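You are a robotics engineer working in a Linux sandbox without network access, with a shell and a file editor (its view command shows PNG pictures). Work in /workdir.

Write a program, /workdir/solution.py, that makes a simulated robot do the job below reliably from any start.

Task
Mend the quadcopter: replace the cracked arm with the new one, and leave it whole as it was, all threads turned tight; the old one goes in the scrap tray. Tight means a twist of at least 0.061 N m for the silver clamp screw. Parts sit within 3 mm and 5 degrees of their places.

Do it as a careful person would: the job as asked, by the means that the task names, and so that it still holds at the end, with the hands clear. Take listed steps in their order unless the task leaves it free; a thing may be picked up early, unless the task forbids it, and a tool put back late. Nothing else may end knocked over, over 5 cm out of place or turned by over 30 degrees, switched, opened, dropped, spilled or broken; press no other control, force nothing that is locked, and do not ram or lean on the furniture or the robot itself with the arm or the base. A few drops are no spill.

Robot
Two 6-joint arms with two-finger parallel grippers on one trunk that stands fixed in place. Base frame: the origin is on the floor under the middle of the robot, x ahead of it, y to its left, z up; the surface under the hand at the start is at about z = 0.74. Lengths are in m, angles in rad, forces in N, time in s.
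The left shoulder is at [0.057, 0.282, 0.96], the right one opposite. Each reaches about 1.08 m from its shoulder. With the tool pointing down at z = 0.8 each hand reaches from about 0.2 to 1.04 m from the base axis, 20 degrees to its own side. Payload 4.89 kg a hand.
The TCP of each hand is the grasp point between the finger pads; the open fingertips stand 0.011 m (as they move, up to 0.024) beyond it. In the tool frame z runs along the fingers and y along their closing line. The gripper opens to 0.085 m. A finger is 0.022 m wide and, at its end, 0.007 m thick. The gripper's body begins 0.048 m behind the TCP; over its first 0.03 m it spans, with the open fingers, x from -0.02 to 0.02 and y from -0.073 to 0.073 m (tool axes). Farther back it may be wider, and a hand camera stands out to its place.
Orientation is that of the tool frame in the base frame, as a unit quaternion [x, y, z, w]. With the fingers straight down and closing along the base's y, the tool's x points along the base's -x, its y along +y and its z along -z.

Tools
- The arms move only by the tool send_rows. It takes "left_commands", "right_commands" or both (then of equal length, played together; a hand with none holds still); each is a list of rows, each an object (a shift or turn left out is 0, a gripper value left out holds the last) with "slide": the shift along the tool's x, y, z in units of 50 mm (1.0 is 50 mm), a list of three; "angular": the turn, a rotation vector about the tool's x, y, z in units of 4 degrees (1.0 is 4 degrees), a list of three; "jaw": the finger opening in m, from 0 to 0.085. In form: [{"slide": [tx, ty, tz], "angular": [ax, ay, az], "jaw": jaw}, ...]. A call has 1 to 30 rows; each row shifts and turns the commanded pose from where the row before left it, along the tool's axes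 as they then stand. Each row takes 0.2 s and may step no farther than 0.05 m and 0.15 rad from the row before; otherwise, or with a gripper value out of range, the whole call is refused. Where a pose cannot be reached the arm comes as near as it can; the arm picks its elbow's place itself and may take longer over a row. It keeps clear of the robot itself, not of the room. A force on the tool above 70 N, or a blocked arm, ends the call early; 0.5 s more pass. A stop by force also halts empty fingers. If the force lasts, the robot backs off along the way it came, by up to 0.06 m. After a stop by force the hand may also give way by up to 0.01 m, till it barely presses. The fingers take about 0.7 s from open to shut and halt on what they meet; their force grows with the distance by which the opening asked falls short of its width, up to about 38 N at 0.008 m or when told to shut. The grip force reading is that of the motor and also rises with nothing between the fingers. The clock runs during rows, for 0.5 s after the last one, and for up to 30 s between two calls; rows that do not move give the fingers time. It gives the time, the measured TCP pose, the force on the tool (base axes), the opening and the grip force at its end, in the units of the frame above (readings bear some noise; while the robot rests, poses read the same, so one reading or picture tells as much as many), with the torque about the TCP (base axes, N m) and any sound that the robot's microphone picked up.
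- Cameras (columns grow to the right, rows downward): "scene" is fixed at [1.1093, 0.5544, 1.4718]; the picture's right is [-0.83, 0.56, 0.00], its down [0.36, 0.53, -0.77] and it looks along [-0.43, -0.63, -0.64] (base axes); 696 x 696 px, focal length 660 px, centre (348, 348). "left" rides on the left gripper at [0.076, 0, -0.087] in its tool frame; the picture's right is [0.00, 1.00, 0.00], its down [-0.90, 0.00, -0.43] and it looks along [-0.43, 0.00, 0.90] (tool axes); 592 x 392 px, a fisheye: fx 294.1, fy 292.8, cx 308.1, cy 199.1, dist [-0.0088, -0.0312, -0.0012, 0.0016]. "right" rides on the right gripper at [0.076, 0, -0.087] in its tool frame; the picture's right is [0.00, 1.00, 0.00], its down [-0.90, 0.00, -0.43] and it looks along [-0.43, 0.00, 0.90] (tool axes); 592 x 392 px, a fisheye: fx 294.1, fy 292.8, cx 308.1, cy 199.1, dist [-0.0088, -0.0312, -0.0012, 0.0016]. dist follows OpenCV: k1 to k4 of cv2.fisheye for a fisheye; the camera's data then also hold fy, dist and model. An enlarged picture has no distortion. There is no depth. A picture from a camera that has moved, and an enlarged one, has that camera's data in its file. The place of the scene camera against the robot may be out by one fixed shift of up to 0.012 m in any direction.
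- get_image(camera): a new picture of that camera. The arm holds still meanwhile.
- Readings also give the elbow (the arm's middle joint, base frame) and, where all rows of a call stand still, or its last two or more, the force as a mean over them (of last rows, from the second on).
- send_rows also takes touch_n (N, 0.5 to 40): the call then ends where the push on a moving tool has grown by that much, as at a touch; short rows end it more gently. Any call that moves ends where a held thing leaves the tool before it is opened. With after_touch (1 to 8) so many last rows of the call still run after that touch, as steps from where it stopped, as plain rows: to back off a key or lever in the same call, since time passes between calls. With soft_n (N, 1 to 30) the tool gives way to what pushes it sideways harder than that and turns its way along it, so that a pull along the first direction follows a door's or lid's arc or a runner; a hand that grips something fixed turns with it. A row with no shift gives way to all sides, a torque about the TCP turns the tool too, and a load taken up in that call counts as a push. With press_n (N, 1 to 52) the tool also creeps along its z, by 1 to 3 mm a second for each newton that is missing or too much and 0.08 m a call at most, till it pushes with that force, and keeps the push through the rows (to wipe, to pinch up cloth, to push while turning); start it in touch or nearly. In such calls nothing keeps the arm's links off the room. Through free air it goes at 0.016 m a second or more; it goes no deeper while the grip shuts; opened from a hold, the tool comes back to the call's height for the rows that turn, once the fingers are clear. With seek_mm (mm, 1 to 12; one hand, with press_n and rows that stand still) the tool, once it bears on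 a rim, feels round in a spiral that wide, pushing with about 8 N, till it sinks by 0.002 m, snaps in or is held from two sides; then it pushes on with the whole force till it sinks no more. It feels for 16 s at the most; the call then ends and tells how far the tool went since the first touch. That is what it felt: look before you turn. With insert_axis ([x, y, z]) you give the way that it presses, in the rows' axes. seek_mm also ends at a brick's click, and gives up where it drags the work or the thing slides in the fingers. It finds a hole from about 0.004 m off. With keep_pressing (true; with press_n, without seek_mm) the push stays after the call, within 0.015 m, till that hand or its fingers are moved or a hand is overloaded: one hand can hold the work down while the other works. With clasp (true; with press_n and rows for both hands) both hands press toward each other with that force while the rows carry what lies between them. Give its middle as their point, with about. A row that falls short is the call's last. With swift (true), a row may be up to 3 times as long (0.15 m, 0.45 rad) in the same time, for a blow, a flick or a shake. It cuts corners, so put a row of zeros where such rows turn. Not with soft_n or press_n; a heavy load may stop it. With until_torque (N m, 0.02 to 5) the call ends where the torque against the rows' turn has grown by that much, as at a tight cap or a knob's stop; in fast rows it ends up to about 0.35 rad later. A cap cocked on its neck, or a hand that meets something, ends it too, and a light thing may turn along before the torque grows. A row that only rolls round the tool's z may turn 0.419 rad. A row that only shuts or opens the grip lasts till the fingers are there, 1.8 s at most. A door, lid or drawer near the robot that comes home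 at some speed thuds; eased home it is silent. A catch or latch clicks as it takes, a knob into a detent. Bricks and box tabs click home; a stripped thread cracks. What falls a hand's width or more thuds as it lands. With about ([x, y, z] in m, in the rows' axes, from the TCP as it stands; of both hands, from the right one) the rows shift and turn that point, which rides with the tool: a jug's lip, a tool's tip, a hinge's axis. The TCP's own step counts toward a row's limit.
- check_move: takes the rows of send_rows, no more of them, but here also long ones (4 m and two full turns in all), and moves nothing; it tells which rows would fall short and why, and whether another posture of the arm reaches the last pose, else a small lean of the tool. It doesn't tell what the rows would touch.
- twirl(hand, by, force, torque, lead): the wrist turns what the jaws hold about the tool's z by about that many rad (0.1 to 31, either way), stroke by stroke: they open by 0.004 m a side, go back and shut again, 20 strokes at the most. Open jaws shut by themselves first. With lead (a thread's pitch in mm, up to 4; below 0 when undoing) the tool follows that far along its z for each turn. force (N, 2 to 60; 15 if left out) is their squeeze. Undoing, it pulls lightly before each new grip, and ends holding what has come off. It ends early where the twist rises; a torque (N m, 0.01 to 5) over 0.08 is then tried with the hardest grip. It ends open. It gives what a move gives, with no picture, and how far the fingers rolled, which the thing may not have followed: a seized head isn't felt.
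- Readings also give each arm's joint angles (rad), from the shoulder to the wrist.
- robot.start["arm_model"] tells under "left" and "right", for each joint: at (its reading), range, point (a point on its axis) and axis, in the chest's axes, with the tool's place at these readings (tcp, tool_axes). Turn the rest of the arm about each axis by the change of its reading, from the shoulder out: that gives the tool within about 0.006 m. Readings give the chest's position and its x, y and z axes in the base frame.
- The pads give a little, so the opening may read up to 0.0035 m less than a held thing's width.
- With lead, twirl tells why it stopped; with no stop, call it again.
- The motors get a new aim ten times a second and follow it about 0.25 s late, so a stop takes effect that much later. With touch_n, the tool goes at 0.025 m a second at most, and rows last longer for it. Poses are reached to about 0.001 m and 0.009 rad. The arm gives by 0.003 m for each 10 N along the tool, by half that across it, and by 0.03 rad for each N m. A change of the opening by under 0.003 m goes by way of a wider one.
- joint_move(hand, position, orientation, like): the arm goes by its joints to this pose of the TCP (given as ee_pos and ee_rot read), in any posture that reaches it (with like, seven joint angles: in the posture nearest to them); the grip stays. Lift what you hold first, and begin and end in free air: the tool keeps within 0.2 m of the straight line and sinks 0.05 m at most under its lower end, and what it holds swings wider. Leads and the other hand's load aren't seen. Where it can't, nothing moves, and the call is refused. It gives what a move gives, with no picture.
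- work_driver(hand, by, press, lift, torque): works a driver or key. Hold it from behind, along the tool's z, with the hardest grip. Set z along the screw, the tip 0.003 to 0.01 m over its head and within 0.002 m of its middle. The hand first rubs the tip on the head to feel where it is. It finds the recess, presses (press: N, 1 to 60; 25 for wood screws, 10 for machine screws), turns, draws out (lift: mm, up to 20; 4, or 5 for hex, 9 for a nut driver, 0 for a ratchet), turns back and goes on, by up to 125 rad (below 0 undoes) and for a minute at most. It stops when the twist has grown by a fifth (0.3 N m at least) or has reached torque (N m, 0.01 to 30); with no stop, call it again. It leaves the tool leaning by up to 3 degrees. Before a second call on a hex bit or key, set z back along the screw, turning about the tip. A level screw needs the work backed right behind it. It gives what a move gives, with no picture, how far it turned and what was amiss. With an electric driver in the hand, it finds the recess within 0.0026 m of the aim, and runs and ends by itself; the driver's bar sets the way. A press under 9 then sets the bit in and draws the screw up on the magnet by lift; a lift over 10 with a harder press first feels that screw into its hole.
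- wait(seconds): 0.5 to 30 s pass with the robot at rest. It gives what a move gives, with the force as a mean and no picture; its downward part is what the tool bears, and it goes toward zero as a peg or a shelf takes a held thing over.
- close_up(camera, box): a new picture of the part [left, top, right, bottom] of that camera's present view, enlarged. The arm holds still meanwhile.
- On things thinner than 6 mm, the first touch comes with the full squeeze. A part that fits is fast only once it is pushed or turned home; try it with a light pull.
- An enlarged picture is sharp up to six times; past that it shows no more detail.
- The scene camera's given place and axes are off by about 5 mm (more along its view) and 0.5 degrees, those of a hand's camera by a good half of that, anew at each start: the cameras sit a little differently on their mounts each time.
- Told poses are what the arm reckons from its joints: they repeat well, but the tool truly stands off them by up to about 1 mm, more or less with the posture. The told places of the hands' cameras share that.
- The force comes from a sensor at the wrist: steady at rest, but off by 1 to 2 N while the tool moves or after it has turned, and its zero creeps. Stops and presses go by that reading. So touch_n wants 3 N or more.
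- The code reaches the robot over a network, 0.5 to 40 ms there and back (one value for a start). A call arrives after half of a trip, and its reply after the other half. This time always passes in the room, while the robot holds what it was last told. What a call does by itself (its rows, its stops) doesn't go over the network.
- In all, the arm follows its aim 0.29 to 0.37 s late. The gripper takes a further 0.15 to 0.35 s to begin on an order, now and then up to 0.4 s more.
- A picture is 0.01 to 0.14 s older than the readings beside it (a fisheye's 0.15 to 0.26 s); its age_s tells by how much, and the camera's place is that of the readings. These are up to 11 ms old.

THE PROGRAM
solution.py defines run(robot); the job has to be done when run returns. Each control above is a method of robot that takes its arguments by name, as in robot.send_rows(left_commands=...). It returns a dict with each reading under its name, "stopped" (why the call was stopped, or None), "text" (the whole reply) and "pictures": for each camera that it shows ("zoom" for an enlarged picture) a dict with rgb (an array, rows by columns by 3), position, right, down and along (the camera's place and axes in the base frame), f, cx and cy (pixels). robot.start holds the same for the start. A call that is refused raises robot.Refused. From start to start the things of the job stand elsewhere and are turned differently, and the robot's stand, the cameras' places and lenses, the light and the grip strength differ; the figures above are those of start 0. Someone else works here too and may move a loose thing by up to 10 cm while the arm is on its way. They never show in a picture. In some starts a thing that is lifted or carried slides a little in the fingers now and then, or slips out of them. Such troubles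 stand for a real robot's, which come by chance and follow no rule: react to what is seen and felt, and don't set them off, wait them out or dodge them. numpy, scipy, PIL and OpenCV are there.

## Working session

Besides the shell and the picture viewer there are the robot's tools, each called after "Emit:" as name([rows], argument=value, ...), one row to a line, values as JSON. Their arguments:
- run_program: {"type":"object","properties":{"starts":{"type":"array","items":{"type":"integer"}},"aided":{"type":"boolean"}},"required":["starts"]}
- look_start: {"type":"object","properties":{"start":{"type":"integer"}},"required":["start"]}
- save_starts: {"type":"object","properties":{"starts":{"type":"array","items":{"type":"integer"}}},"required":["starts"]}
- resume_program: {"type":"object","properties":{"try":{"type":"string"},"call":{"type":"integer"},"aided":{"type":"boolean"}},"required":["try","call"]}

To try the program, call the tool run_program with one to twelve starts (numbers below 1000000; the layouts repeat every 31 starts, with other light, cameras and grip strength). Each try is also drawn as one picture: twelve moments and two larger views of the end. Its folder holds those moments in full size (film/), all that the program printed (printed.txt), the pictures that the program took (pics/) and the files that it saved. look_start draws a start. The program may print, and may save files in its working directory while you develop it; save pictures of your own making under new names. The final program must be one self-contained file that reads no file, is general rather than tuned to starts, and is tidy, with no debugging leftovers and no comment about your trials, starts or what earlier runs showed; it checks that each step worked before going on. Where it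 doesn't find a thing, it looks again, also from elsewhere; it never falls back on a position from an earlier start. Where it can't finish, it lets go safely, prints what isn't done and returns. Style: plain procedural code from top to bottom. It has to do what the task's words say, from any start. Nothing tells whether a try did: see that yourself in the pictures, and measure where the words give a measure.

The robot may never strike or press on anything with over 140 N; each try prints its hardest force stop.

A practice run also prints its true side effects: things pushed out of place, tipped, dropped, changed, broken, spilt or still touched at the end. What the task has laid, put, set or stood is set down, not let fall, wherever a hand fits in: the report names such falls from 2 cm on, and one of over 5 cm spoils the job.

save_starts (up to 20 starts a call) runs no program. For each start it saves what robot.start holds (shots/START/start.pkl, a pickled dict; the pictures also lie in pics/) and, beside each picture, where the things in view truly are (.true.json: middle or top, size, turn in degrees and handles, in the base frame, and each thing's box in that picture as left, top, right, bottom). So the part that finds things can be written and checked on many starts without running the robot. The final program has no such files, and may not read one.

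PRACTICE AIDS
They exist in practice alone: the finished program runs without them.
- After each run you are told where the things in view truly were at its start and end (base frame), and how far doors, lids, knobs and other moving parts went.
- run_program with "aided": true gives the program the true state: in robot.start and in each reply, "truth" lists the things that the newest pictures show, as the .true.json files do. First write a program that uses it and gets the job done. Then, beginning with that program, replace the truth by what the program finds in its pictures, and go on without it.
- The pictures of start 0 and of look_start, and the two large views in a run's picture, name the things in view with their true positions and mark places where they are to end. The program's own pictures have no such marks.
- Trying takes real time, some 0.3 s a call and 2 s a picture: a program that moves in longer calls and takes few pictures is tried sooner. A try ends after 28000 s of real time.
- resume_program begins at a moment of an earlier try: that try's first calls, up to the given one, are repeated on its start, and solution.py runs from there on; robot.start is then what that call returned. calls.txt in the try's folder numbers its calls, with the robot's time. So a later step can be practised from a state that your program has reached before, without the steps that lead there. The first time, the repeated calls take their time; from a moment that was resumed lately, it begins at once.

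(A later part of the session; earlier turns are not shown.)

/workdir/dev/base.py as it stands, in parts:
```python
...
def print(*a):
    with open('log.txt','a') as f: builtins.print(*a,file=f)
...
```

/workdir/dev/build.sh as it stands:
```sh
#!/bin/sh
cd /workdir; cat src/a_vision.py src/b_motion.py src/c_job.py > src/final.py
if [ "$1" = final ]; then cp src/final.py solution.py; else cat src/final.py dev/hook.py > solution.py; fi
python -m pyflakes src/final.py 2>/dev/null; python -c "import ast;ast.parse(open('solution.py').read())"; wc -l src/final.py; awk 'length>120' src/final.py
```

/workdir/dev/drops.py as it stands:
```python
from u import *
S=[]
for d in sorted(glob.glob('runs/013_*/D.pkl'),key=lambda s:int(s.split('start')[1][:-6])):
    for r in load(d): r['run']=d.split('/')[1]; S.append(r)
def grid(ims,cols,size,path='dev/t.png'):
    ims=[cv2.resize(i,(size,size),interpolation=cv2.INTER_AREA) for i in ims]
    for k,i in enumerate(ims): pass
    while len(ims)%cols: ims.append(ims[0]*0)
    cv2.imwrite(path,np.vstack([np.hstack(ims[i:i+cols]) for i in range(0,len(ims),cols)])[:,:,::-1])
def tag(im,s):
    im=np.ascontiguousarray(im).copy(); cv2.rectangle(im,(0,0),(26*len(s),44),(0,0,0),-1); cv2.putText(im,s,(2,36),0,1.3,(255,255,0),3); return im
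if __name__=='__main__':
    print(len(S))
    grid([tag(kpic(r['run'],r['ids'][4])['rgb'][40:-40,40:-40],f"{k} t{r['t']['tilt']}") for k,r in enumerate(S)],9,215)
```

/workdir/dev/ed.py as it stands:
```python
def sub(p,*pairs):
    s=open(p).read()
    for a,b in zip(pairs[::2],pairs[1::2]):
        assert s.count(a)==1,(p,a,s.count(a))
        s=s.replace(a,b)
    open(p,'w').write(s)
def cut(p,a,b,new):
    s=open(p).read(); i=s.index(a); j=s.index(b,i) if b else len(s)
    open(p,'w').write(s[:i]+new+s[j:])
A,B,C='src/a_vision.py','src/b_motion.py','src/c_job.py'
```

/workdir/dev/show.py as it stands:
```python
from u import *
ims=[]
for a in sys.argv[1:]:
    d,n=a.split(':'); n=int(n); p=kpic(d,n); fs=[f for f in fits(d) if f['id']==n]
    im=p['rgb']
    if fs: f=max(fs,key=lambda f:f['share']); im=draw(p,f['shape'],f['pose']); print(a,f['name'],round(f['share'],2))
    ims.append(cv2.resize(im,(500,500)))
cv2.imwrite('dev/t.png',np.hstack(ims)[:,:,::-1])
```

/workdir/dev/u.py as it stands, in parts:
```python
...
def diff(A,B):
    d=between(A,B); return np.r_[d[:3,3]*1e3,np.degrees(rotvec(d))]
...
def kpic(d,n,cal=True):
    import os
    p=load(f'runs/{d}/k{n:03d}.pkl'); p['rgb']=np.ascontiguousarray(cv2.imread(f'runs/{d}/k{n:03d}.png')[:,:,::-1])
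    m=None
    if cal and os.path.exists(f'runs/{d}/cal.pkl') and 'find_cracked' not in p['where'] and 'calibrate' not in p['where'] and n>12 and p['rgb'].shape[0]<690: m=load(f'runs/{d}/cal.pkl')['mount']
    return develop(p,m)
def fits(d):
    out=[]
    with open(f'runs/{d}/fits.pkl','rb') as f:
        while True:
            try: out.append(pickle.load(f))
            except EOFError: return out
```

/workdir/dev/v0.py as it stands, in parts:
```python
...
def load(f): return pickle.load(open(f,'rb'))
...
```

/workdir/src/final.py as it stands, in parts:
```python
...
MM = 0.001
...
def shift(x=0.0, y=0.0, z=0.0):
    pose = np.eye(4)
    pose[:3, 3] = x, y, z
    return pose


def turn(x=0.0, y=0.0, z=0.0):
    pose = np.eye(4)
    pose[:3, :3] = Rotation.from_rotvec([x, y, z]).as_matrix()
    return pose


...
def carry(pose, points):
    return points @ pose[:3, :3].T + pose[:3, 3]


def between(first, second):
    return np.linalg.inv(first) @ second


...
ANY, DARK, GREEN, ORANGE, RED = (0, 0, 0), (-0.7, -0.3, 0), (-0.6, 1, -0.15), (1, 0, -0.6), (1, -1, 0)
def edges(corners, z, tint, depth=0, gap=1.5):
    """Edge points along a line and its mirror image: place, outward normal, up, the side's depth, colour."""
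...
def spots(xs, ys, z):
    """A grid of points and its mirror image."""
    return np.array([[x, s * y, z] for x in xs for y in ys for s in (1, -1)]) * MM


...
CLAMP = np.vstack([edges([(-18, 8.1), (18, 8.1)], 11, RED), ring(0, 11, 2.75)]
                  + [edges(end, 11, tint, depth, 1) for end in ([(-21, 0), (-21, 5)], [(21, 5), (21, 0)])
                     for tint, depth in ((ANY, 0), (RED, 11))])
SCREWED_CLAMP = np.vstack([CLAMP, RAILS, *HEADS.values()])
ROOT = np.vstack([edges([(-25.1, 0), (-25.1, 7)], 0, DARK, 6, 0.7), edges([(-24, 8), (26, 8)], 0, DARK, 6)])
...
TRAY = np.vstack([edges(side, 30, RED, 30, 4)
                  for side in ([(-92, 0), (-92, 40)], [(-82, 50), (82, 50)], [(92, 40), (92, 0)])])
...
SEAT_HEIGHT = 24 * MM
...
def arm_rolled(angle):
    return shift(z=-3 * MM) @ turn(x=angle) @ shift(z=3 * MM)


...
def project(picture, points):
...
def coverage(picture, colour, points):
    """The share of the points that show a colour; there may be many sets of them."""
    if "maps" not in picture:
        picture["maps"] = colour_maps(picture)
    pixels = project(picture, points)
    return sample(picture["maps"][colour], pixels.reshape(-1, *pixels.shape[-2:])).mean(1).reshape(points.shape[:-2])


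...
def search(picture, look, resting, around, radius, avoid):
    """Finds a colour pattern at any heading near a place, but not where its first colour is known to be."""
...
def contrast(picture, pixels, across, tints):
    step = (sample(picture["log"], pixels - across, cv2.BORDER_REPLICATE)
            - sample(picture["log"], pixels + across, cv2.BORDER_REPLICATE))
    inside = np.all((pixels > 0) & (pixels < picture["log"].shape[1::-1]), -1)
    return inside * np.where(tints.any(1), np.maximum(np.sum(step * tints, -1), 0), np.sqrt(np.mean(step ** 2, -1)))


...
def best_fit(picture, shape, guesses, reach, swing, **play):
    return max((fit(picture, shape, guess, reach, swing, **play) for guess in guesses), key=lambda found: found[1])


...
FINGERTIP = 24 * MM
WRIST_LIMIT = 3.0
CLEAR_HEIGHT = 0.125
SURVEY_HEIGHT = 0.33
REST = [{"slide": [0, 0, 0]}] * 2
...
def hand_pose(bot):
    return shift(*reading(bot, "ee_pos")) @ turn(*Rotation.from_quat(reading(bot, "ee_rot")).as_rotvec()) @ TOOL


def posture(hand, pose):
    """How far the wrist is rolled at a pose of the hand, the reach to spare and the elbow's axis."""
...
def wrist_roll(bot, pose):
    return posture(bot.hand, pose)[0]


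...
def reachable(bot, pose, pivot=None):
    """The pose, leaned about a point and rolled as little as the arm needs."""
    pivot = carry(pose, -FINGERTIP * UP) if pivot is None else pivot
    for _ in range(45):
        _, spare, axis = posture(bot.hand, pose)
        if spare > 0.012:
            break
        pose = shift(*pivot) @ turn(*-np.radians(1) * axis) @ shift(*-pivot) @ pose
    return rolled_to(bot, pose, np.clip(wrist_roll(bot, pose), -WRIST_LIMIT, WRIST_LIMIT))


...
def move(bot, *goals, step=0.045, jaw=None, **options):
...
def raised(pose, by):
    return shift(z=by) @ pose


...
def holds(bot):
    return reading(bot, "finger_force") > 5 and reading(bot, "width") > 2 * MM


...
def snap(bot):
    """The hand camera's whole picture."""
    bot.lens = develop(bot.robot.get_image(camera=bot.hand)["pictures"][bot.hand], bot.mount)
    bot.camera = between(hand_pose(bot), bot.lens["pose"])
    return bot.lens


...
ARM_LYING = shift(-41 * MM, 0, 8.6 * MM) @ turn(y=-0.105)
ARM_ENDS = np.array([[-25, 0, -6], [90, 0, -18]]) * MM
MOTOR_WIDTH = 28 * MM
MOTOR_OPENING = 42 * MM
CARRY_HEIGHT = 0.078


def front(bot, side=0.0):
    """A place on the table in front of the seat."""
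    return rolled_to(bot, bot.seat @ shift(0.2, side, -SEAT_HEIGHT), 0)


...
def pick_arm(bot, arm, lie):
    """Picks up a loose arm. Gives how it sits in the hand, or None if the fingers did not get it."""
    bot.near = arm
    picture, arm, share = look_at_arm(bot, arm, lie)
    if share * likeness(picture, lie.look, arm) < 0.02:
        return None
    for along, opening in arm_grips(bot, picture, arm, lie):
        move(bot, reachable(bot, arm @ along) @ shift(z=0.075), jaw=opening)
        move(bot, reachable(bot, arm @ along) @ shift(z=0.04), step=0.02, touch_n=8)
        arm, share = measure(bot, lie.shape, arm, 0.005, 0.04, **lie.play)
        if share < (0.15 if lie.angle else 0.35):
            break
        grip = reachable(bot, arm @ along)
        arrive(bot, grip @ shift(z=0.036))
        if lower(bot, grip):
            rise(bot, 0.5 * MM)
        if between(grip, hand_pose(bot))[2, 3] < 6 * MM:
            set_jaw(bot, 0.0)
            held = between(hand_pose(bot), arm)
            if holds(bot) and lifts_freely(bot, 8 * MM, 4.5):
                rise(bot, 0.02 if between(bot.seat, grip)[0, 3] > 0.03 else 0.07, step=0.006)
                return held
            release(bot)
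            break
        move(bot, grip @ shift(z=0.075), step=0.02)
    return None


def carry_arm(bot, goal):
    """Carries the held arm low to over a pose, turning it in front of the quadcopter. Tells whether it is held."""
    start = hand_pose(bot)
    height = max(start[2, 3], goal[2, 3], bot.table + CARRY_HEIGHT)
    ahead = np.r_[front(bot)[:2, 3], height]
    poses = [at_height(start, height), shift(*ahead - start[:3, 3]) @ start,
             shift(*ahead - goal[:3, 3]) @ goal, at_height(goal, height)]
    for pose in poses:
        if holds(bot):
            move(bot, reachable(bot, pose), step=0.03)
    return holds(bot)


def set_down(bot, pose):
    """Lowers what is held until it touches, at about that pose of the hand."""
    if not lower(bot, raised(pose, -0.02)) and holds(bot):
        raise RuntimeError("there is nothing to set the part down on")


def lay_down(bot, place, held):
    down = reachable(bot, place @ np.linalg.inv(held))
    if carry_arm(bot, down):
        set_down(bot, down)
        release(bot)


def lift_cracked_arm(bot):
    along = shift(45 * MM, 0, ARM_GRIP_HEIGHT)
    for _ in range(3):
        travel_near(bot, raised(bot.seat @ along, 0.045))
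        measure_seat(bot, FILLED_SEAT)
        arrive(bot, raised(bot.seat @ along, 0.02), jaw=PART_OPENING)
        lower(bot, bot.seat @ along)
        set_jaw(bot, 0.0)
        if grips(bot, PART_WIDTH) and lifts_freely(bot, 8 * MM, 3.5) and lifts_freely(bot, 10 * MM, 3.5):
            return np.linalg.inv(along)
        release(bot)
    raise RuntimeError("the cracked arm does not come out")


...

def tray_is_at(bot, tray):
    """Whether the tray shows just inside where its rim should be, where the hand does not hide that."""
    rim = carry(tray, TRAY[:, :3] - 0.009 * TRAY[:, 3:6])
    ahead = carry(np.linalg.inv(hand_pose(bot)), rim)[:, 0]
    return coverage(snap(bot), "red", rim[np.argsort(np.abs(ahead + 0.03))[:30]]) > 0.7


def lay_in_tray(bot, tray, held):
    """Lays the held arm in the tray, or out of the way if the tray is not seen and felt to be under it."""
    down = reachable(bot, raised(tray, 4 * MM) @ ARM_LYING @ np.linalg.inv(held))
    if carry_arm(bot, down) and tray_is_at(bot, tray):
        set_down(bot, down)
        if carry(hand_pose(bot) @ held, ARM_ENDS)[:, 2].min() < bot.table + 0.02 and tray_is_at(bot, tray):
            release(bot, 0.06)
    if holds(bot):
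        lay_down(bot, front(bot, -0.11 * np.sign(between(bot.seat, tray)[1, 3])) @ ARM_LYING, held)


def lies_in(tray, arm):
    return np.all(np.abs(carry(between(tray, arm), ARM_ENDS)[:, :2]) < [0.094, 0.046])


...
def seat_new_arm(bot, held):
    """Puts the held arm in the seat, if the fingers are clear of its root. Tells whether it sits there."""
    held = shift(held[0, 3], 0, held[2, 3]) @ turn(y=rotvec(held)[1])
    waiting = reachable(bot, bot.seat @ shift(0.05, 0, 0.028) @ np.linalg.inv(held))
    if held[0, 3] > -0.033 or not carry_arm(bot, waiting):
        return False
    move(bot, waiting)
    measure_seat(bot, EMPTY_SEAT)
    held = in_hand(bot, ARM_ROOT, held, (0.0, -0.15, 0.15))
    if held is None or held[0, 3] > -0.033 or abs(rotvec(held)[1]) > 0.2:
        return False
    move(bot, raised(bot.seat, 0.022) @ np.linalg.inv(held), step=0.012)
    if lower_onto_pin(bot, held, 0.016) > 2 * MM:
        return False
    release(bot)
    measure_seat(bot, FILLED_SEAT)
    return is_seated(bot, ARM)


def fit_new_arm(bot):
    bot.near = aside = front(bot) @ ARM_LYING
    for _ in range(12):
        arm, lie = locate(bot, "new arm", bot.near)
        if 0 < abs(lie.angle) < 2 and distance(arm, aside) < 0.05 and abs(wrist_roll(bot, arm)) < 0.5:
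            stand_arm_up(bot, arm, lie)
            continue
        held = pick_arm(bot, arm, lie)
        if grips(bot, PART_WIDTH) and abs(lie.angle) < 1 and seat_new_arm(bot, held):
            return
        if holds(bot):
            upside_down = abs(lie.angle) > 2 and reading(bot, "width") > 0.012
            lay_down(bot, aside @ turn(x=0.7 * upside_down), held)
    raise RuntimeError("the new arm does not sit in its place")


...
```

View /workdir/runs/020_start63/film.png

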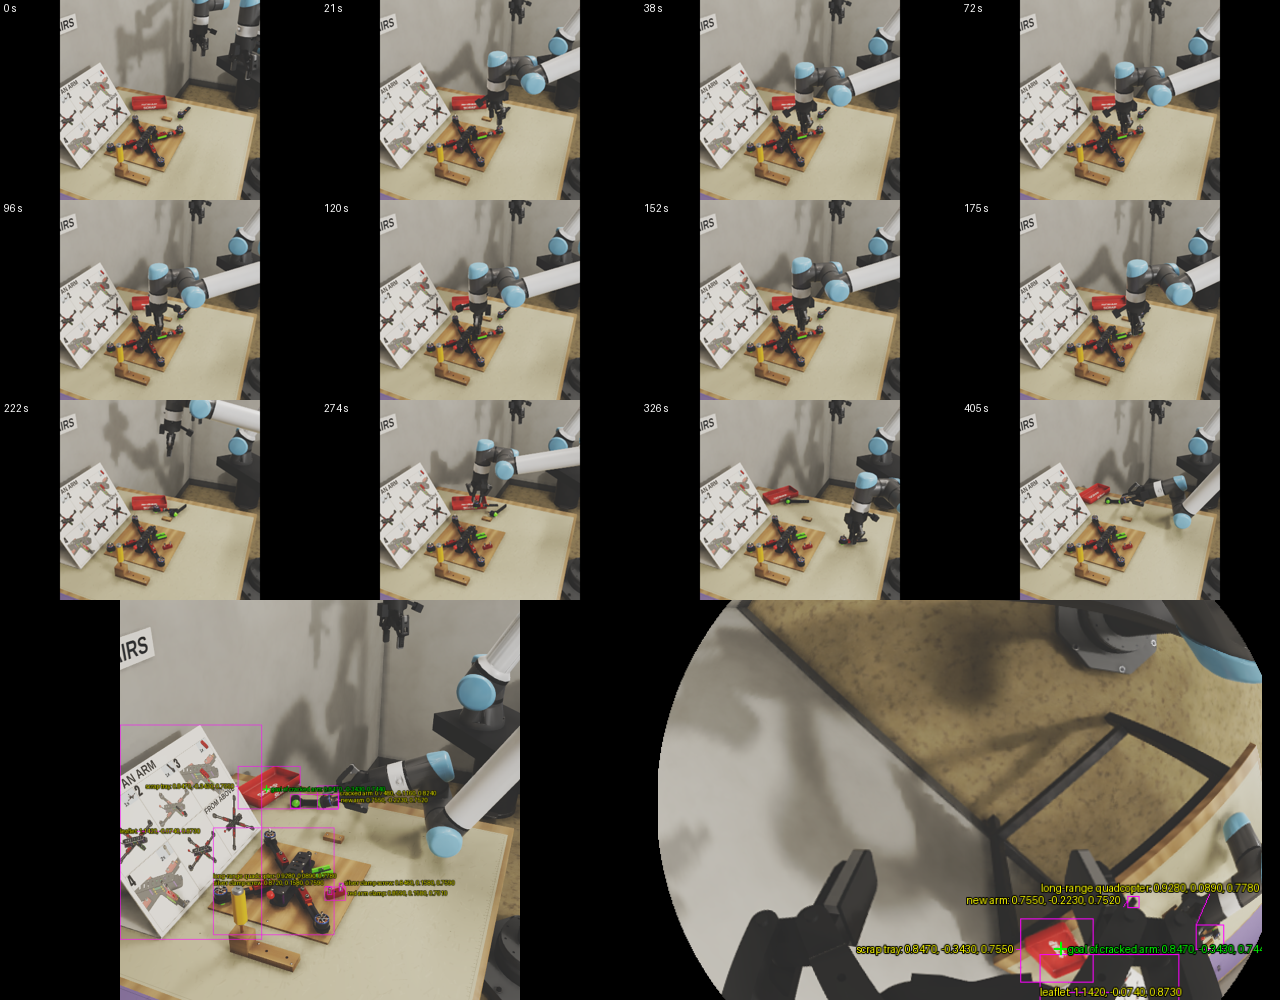

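```bash
cd /workdir; cat > dev/moved.py <<'E'
import pickle,glob,numpy as np,re,sys
for d in sorted(glob.glob(f'runs/{sys.argv[1]}_*')):
    last={};ev=[]; L=open(d+'/log.txt').read()
    m=re.search(r'^(\d+) fit_new_arm/pick_arm',L,re.M); first=int(m[1]) if m else 9999
    for f in sorted(glob.glob(d+'/k*.pkl')):
        p=pickle.load(open(f,'rb'))
        for t in p['truth'] or []:
            n=t['name']
            if 'centre' in t and (n=='scrap tray' or n=='new arm' and p['id']<first+3 or not any(k in n for k in(' arm','screw'))):
                c=np.array(t['centre'])
                if n in last and np.linalg.norm(c-last[n][0])>0.005: ev.append(f"{n} {np.linalg.norm(c-last[n][0])*1e3:.0f}mm t{t['tilt']} {last[n][1]}-{p['id']}")
                last[n]=(c,p['id'])
    lost=[int(x) for x in re.findall(r'^(\d+) (?!.*screw).*left the tool',L,re.M)]+[-int(x) for x in re.findall(r'FORCED.*\n(\d+)',L)]
    if ev: print(d[5:],ev,'lost',lost)
E
python dev/moved.py '01[189]'; python dev/moved.py 020
```

```text
018_start32 ['new arm 41mm t92 84-96'] lost []
018_start33 ['new arm 22mm t71 109-122'] lost [94, 306]
018_start38 ['new arm 40mm t92 86-100', 'long-range quadcopter 5mm t3 247-255', 'long-range quadcopter 5mm t0 255-267'] lost []
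019_start33 ['new arm 22mm t70 173-186'] lost [98, 138, 160]
019_start38 ['new arm 38mm t92 85-99'] lost [18]
019_start48 ['new arm 39mm t92 81-95'] lost []
019_start49 ['new arm 41mm t92 82-94'] lost []
019_start51 ['new arm 41mm t92 84-96'] lost []
020_start52 ['new arm 41mm t92 88-106'] lost [-102, -198]
020_start53 ['new arm 41mm t92 115-127'] lost [-98, -156, -240]
020_start55 ['new arm 37mm t92 107-120'] lost [207, -92, -147]
020_start56 ['new arm 39mm t92 84-102', 'scrap tray 20mm t0 115-127'] lost [-98, -180]
020_start57 ['new arm 32mm t92 110-123', 'scrap tray 8mm t0 110-123'] lost [-95, -161]
020_start58 ['new arm 34mm t91 190-199'] lost [470, -95, -378, -468]
020_start60 ['new arm 117mm t6 87-106', 'new arm 9mm t50 119-132', 'scrap tray 5mm t0 151-163', 'scrap tray 8mm t0 191-206'] lost [103, -99, -202, -294]
020_start61 ['new arm 45mm t92 113-126'] lost [240, -97, -194, -255]
020_start63 ['new arm 42mm t92 86-104', 'new arm 146mm t90 133-146', 'scrap tray 101mm t0 133-146', 'scrap tray 43mm t0 158-183'] lost [-74, -100]
```

```bash
cd /workdir; grep -B1 "=> tray_is_at\|=> pick_arm" runs/020_start58/log.txt | grep -v "^--" | sed 's/PIC left TRUTH//; s/ \(red\|sil\|lon\|new\)\[[^]]*\][^ ]*//g; s/ F \[.*//' | cut -c1-110 | head -14; n=$(grep "tray_is_at/snap" runs/020_start58/log.txt | awk '{print $1}' | head -3 | sed 's/^/020_start58:/'); python dev/show.py $n
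```

```text
117 scrap_cracked_arm/pick_arm/rise t 250.3 p [822.7 107.7 798.7]
   => pick_arm [-45.5 -0.3 -15.6] [0.0 -0.0 0.4] 
122 lay_in_tray/tray_is_at/snap  cra[813 -152 804]/45/100 scr[818 -162 755]/-135/0
   => tray_is_at True 
124 lay_in_tray/tray_is_at/snap  cra[812 -153 760]/45/100 scr[818 -162 755]/-135/0
   => tray_is_at False 
150 scrap_cracked_arm/pick_arm/rise t 311.7 p [697.1 234.5 797.3]
   => pick_arm [-44.8 0.4 -14.0] [0.3 -0.1 -0.0] 
155 lay_in_tray/tray_is_at/snap  cra[812 -154 798]/47/100 scr[818 -162 755]/-135/0
   => tray_is_at True 
157 lay_in_tray/tray_is_at/snap  cra[812 -156 760]/47/100 scr[818 -162 755]/-135/0
   => tray_is_at False 
183 scrap_cracked_arm/pick_arm/rise t 371.1 p [699.7 230.7 797.2]
   => pick_arm [-45.0 0.7 -14.3] [0.2 0.0 -0.1] 
```

View /workdir/dev/t.png

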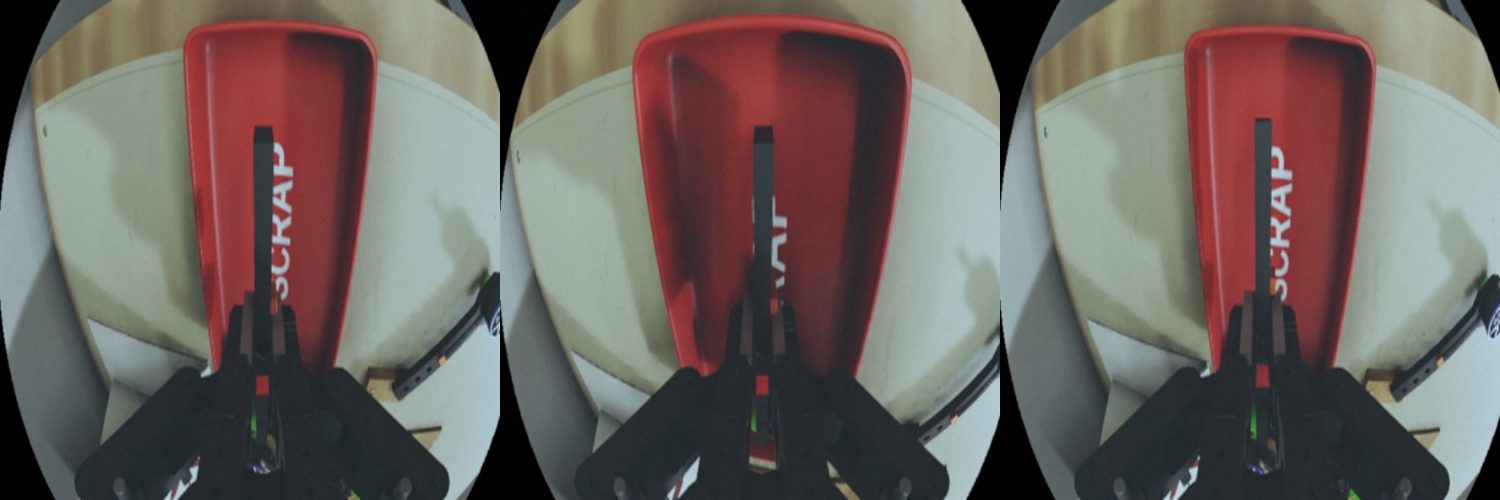

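```bash
cd /workdir; grep -n "FORCED\|left the tool" runs/020_start54/log.txt | cut -c1-110; grep -h "left the tool" runs/01[1-9]_*/log.txt runs/020*/log.txt | awk '{print $2}' | sort | uniq -c; grep -h "carry_clamp t" runs/01[4-9]_*/log.txt runs/020*/log.txt | wc -l;  grep -h "carry_arm t" runs/01[4-9]_*/log.txt runs/020*/log.txt | wc -l; grep "PIC" runs/020_start54/log.txt | sed 's/PIC left TRUTH//; s/ \(cra\|scr\|lon\|new\|sil\)\[[^]]*\][^ ]*//g' | awk '$3!=l&&$3{print; l=$3}' | cut -c1-100
```

```text
136:   FORCED DROP scrap_cracked_arm [90 -1 53]
260:   FORCED DROP fit_new_arm [103 -1 53]
393:248 put_clamp_back/carry_clamp t 451.6 p [859.7 89.8 817.4] F [0.3 0.0 0.6] Tz -0.04 w 0.0 g 36.3 j6 -2.91
      4 find_cracked_arm/feel_height/rise
      4 fit_new_arm/pick_arm/rise
      3 fit_new_arm/seat_new_arm/carry_arm
      1 fit_new_arm/set_down/lower
      1 fit_new_arm/stand_arm_up
      1 fit_new_arm/travel
      5 locate/survey/travel
      1 pick_arm/rise
      3 put_clamp_back/carry_clamp
      2 scrap_cracked_arm/carry_arm
      4 scrap_cracked_arm/lay_in_tray/carry_arm
      1 set_jaw
      8 tighten_screws/drive_screw/stroke
      1 travel
      1 travel_near/travel
285
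1280
2 find_cracked_arm/locate/likely_places PIC scene TRUTH red[859 90 769]/180/0
4 locate/survey/snap  red[859 90 769]/180/0
78 set_clamp_aside/find_clamp/zoom  red[858 160 751]/-180/0
79 find_tray/locate/likely_places PIC scene TRUTH red[858 160 751]/-180/0
81 locate/survey/snap  red[858 160 751]/-180/0
109 scrap_cracked_arm/locate/likely_places PIC scene TRUTH red[858 160 751]/-180/0
111 locate/survey/snap  red[858 160 751]/-180/0
253 measure_seat/measure/zoom  red[859 133 754]/177/90
333 find_clamp/locate/likely_places PIC scene TRUTH red[859 122 754]/178/90
335 locate/survey/snap  red[859 122 754]/178/90
348 measure_seat/measure/zoom  red[858 125 754]/179/90
```

```bash
cd /workdir; python - <<'E'
import sys; sys.path.insert(0,'dev')
from ed import *
sub(B,'''    for _ in range(45):
        _, spare, axis = posture(bot.hand, pose)
        if spare > 0.012:
            break
''','''    while pose[2, 2] > np.cos(LEAN_LIMIT):
        _, spare, axis = posture(bot.hand, pose)
        if spare > 0.012:
            break
''','''WRIST_LIMIT = 3.0
''','''WRIST_LIMIT = 3.0
LEAN_LIMIT = 0.8
''')
cut(C,'def carry_arm(bot','def set_down','''def clearance(bot, pose):
    """How high the held arm's lowest end is over the table at a pose of the hand."""
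    return carry(pose, bot.load)[:, 2].min() - bot.table


def carry_arm(bot, goal, height):
    """Carries the held arm to over a pose, turning it in front of the quadcopter. Tells whether it is still held."""
    start, ahead = hand_pose(bot), front(bot)[:3, 3]
    poses = [reachable(bot, pose) for pose in (start, shift(*ahead - start[:3, 3]) @ start,
                                               shift(*ahead - goal[:3, 3]) @ goal, goal)]
    for pose in poses:
        for _ in range(3):
            pose = reachable(bot, raised(pose, height - clearance(bot, pose)))
        if holds(bot):
            move(bot, pose, step=0.03)
    return holds(bot)


''')
sub(C,'''    poses = [reachable(bot, pose) for pose in (start, shift(*ahead - start[:3, 3]) @ start,
                                               shift(*ahead - goal[:3, 3]) @ goal, goal)]
    for pose in poses:
''','''    for pose in (start, shift(*ahead - start[:3, 3]) @ start, shift(*ahead - goal[:3, 3]) @ goal, goal):
''',
'''ARM_ENDS = np.array([[-25, 0, -6], [90, 0, -18]]) * MM
''','''ARM_ENDS = np.array([[-25, 0, -6], [90, 0, -18], [90, 0, 34], [90, 14, 0], [90, -14, 0]]) * MM
''','''CARRY_HEIGHT = 0.078
''','''OVER_SEAT = 0.046
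OVER_MOTORS = 0.07
''',
'''            held = between(hand_pose(bot), arm)
''','''            held = between(hand_pose(bot), arm)
            bot.load = carry(held @ arm_rolled(lie.angle), ARM_ENDS)
''',
'''            return np.linalg.inv(along)
''','''            bot.load = carry(np.linalg.inv(along), ARM_ENDS)
            return np.linalg.inv(along)
''',
'''def lay_down(bot, place, held):
    down = reachable(bot, place @ np.linalg.inv(held))
    if carry_arm(bot, down):''','''def lay_down(bot, place, held, height):
    down = reachable(bot, place @ np.linalg.inv(held))
    if carry_arm(bot, down, height):''',
'''    if carry_arm(bot, down) and tray_is_at(bot, tray):
        set_down(bot, down)
        if carry(hand_pose(bot) @ held, ARM_ENDS)[:, 2].min() < bot.table + 0.02 and tray_is_at(bot, tray):
''','''    if carry_arm(bot, down, OVER_MOTORS) and tray_is_at(bot, tray):
        set_down(bot, down)
        if clearance(bot, hand_pose(bot)) < 0.02:
''','''@ ARM_LYING, held)
''','''@ ARM_LYING, held, OVER_MOTORS)
''','''upside_down), held)''','''upside_down), held, OVER_SEAT)''','not carry_arm(bot, waiting)','not carry_arm(bot, waiting, OVER_SEAT)',
'carry(between(tray, arm), ARM_ENDS)','carry(between(tray, arm), ARM_ENDS[:2])')
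cut(C,'def tray_is_at(bot','def lay_in_tray','''def tray_is_at(bot, tray):
    """Whether the tray shows just inside where its rim should be, where the hand does not hide that."""
    ahead = carry(between(hand_pose(bot), tray), TRAY[:, :3])[:, 0]
    rim = TRAY[np.argsort(np.abs(ahead + 0.03))[:30], None]
    inside = np.array([carry(tray, rim[..., :3] - inset * MM * rim[..., 3:6]) for inset in range(0, 21, 4)])
    return coverage(snap(bot), "red", inside).max(0).mean() > 0.7


''')
E
dev/build.sh; python - <<'E'
import sys; sys.path.insert(0,'dev')
from u import *
import final as F
R=[]
for d in sorted(glob.glob('runs/01[689]_*')+glob.glob('runs/020_*')+['runs/014_start18']):
    d=d[5:]; fs=[f for f in fits(d) if f['name']=='TRAY']
    for l in open(f'runs/{d}/log.txt'):
        if 'tray_is_at/snap' in l:
            s=int(l.split()[0]); lens=kpic(d,s); tray=max([f for f in fs if f['id']<s],key=lambda f:f['id'])['pose']
            cam=shift(0.076,0,-0.087); cam[:3,:3]=np.transpose([[0,1,0],[-0.9026,0,-0.4305],[-0.4305,0,0.9026]]); hand=lens['pose']@np.linalg.inv(cam)@F.TOOL
            ahead=carry(between(hand,tray),TRAY[:,:3])[:,0]; rim=TRAY[np.argsort(np.abs(ahead+0.03))[:30],None]
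            inside=np.array([carry(tray,rim[...,:3]-i*MM*rim[...,3:6]) for i in range(0,21,4)])
            t=[t for t in lens['truth'] if 'tray' in t['name'] and 'centre' in t]
            R.append((round(float(coverage(lens,'red',inside).max(0).mean()),2),d,s,round(np.linalg.norm(np.array(t[0]['centre'][:2])-tray[:2,3])*1e3) if t else None))
print(len(R),*sorted(R)[:9],sep='\n')
E
```

```text
1139 src/final.py
108
(0.0, '020_start63', 146, 102)
(0.27, '016_start26', 139, 49)
(0.53, '020_start63', 183, 42)
(0.96, '014_start18', 153, 1)
(0.97, '014_start18', 127, 2)
(0.99, '014_start18', 140, 1)
(0.99, '014_start18', 179, 1)
(0.99, '014_start18', 192, 1)
(0.99, '014_start18', 205, 1)
```

```bash
cd /workdir; cat dev/t_cl.py | head -12; cat dev/exp4.py; grep "PIC" runs/020_start54/log.txt | awk '$1>250&&$1<275{printf "%s %s; ",$1,$2}'
```

```text
from u import *
from drops import grid,tag
S=[]
for d in sorted(glob.glob('runs/015_*/D.pkl')):
    for r in load(d): r['run']=d.split('/')[1]; S.append(r)
if __name__=='__main__':
  ims=[]
  for k,r in enumerate(S):
    t=r['t']; T=shift(*t['centre'])@turn(z=np.radians(t['yaw'])); p=[kpic(r['run'],i) for i in r['ids']]
    q=carry(r['seat'],four_times(spots(range(-50,101,15),[5],0))[22:]); R=[]
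    for w in WAYS['clamp']:
        G=search(p[0],w.look,shift(z=r['table'])@w.resting,r['seat'][:3,3],0.3,{'red':q})

def _exp(robot):
    bot = SimpleNamespace(robot=robot, now=robot.start, hand="left", mount=np.eye(4), table=0.74, seat=None, near=None)
    rng=np.random.default_rng(int(abs(robot.start['left_ee_pos'][0])*1e5)); U=rng.uniform
    find_cracked_arm(bot); undo_screws(bot); look_at_clamp(bot); clamp=bot.seat; D=[]
    for v in (U(0.03,0.07),0,U(0.03,0.07),0,U(0.025,0.07),0,U(0.002,0.022),U(0.002,0.022),U(0.002,0.022)):
        if not grip_clamp(bot,clamp): print('no grip'); break
        carry_clamp(bot,bot.seat@shift(0,-v)); set_jaw(bot,0.026); rise(bot,0.03)
        p=survey(bot,bot.seat[:3,3]); t=[t for t in p['truth'] if t['name']=='red arm clamp'][0]; sc=[t for t in p['truth'] if 'screw' in t['name']]
        T=shift(*t['centre'])@turn(z=np.radians(t['yaw']))
        print(f"v{v*1e3:.0f}",_f(between(bot.seat,T)[:3,3]*1e3,0),round(np.degrees(rotvec(between(bot.seat,T))[2])),'t',t['tilt'],[(round(1e3*np.linalg.norm(np.subtract(s['centre'],t['centre']))),s['tilt']) for s in sc],end='; ')
        ids=[p['id'],zoom(bot,T,CLAMP,0.035)['id']]
        T=max(T,T@turn(z=np.pi),key=lambda pose: between(bot.seat, pose)[0, 0] - 2 * (abs(wrist_roll(bot, pose)) > 3.08))
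        travel(bot,reachable(bot,T@shift(0.03,0,0.08))); ids.append(zoom(bot,T,CLAMP,0.02)['id'])
        D.append(dict(ids=ids,t=t,sc=sc,seat=bot.seat,table=bot.table,v=v)); _pk.dump(D,open('D.pkl','wb'))
        if t['tilt']>25: break
        clamp=find_clamp(bot,T@shift(z=-0.0055))
def run(robot):
    try: _exp(_Robot(robot))
    except RuntimeError as e: print(e)
253 measure_seat/measure/zoom; 254 is_seated/measure/zoom; 256 put_clamp_back/find_clamp/zoom; 258 locate/survey/snap; 259 find_clamp/locate/zoom; 260 find_clamp/locate/zoom; 262 put_clamp_back/find_clamp/zoom; 271 measure_seat/measure/zoom; 272 is_seated/measure/zoom; 274 put_clamp_back/find_clamp/zoom; 
```

```bash
cd /workdir; cat > dev/t3.py <<'E'
from t_cl import *
ims=[tag(kpic('020_start54',n)['rgb'],str(n)) for n in (259,262,274)]
print(len(S),[(round(r['v']*1e3),r['t']['tilt']) for r in S if r['t']['tilt']>5])
for r in S:
    if r['t']['tilt']>25:
        o=carry(np.linalg.inv(r['seat']),np.array(r['t']['centre']))*1e3
        print(r['run'],r['ids'],o.round(),r['t']['tilt'],[np.round(np.linalg.norm(np.subtract(s['centre'],r['t']['centre']))*1e3) for s in r['sc']])
        ims.append(tag(kpic(r['run'],r['ids'][2])['rgb'],r['run'][9:]))
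grid(ims,5,300)
E
python dev/t3.py
```

```text
32 [(8, 90), (3, 23), (0, 17), (0, 7), (0, 7), (14, 90)]
015_start26 [167, 168, 170] [ -3. -17. -10.] 90 [np.float64(18.0), np.float64(19.0)]
015_start30 [166, 167, 169] [ -3. -31. -10.] 90 [np.float64(13.0), np.float64(14.0)]
```

View /workdir/dev/t.png

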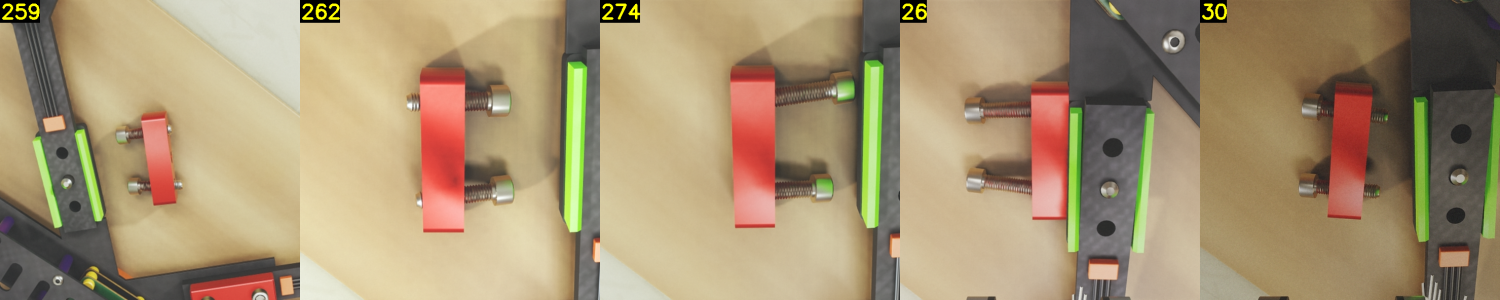

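```bash
cd /workdir; python - <<'E'
import sys; sys.path.insert(0,'dev')
from ed import *
sub(A,'''SCREWED_CLAMP = np''','''TIPPED_CLAMP = np.vstack([edges([(-18, 5.5), (18, 5.5)], 16, RED, 16), edges([(-21, 0), (-21, 5)], 13, RED, 10, 1),
                          edges([(21, 5), (21, 0)], 13, RED, 10, 1)])
SCREWED_CLAMP = np''')
E
dev/build.sh; cat > dev/t3.py <<'E'
from t_cl import *
import final as F
def head_side(p,T):
    out=[]
    for side in (1,-1):
        pts=spots([s*x for s in (1,-1) for x in np.arange(8,18.1,0.5)],range(8,24),8)[side<0::2]
        px=project(p,carry(T,pts)); ac=project(p,carry(T@shift(0.3*MM),pts))-px
        s=contrast(p,px[None],ac,np.zeros((len(pts),3))); out.append(float(np.mean(s/(s+0.25))))
    return np.array(out)
J=[]
for r in S:
    T=shift(*r['t']['centre'][:2],r['table'])@turn(z=np.radians(r['t']['yaw'])); J.append((r['run'],r['ids'][2],T,r['t']['tilt'],r['sc']))
for d in sorted(glob.glob('runs/020_*')):
    for l in open(d+'/log.txt'):
        if 'find_clamp/zoom' in l:
            n=int(l.split()[0]); tr=load(f'{d}/k{n:03d}.pkl')['truth']; t=[t for t in tr if t['name']=='red arm clamp'][0]
            J.append((d[5:],n,shift(*t['centre'][:2],0.74)@turn(z=np.radians(t['yaw'])),t['tilt'],[s for s in tr if 'screw' in s['name']]))
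U=[]
for d,n,T,tilt,sc in J:
    p=kpic(d,n); px=project(p,T[:3,3])
    if np.abs(px-p['rgb'].shape[0]/2).max()>p['rgb'].shape[0]*0.25: continue
    G=[shift(z=z)@T for z in (0,0.006,0.024,0.032)]
    a,sa=best_fit(p,CLAMP,G,0.01,0.2,rise=0.003); b,sb=best_fit(p,TIPPED_CLAMP,G[:2],0.01,0.2,rise=0.001)
    if tilt>25: print(d,n,round(sa,2),round(sb,2),diff(T,b),head_side(p,b),'true side',np.sign(carry(np.linalg.inv(T),np.array(sc[0]['centre']))[1]))
    else: U.append((round(float(sa-sb),2),round(float(sa),2),d,n,tilt))
print(len(U),*sorted(U)[:6],sep='\n')
E
python dev/t3.py
```

```text
1141 src/final.py
015_start26 170 0.47 0.81 [-0.75  0.1   7.35  0.   -0.    0.21] [0.12 0.23] true side -1.0
015_start30 169 0.46 0.72 [ 0.26 -0.08  7.29  0.   -0.   -0.27] [0.13 0.15] true side -1.0
020_start54 262 0.52 0.78 [ 0.33 -0.93  7.38 -0.   -0.    0.13] [0.18 0.03] true side 1.0
020_start54 274 0.48 0.96 [ 0.26 -1.14  7.87 -0.   -0.   -0.1 ] [0.23 0.02] true side 1.0
020_start54 280 0.51 0.75 [ 0.38 -1.    7.2  -0.   -0.   -0.08] [0.23 0.02] true side 1.0
020_start54 292 0.54 0.85 [ 0.74  0.02  7.19 -0.   -0.    0.21] [0.23 0.02] true side 1.0
020_start54 298 0.54 0.72 [ 0.29 -0.2   7.01 -0.   -0.    0.28] [0.23 0.02] true side 1.0
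020_start54 310 0.54 0.76 [ 0.82 -0.22  6.99 -0.   -0.    0.04] [0.23 0.02] true side 1.0
020_start54 316 0.54 0.76 [ 0.72 -0.23  6.99 -0.   -0.    0.19] [0.23 0.02] true side 1.0
020_start54 328 0.5 0.96 [-0.17 -0.74  7.59 -0.   -0.    0.17] [0.22 0.02] true side 1.0
020_start54 339 0.52 0.81 [-0.16 -0.84  7.21 -0.   -0.    0.18] [0.22 0.02] true side 1.0
57
(-0.14, 0.33, '015_start27', 168, 23)
(0.04, 0.58, '015_start30', 154, 7)
(0.05, 0.55, '015_start30', 124, 7)
(0.1, 0.57, '015_start29', 119, 17)
(0.2, 0.73, '015_start24', 74, 0)
(0.2, 0.88, '015_start26', 107, 0)
```

```bash
cd /workdir; sed -i 's/range(8,24),8)/range(8,18),8)/' dev/t3.py; python dev/t3.py | head -4; python - <<'E'
import sys; sys.path.insert(0,'src')
from final import *
bot=SimpleNamespace(hand='left')
for p,y in (((0.824,0.054),180),((0.895,0.125),180),((0.824,-0.016),180),((0.644,0.071),-135),((0.594,0.121),-135)):
    seat=shift(*p,0.764)@turn(z=np.radians(y)); place=seat@shift(0.18,-0.12,-SEAT_HEIGHT); out=[]
    for side in (1,-1):
        asl=shift(0,-0.7*MM*side,10*MM)@turn(x=-0.96*side)@turn(z=np.pi/2*side)@shift(z=FINGERTIP)
        for P in (place@shift(z=0.008)@turn(x=np.pi/2*side)@asl,place@asl): out.append(np.round(posture('left',P)[:2],2).tolist())
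    print(place[:2,3].round(2),round(wrist_roll(bot,place),2),out)
E
```

```text
015_start26 170 0.47 0.81 [-0.75  0.1   7.35  0.   -0.    0.21] [0.1  0.23] true side -1.0
015_start30 169 0.46 0.72 [ 0.26 -0.08  7.29  0.   -0.   -0.27] [0.14 0.22] true side -1.0
020_start54 262 0.52 0.78 [ 0.33 -0.93  7.38 -0.   -0.    0.13] [0.26 0.04] true side 1.0
020_start54 274 0.48 0.96 [ 0.26 -1.14  7.87 -0.   -0.   -0.1 ] [0.23 0.02] true side 1.0
[0.64 0.17] -2.95 [[-1.68, 0.34], [-0.82, 0.17], [2.07, 0.21], [1.26, 0.34]]
[0.72 0.25] -3.08 [[-1.8, 0.27], [-0.98, 0.15], [1.92, 0.19], [1.12, 0.27]]
[0.64 0.1 ] -2.85 [[-1.53, 0.33], [-0.73, 0.12], [2.17, 0.17], [1.47, 0.34]]
[0.43 0.03] -1.79 [[-0.27, 0.54], [-0.09, 0.13], [3.0, 0.21], [2.91, 0.55]]
[0.38 0.08] -1.83 [[-0.34, 0.62], [-0.1, 0.2], [2.98, 0.28], [2.84, 0.61]]
```

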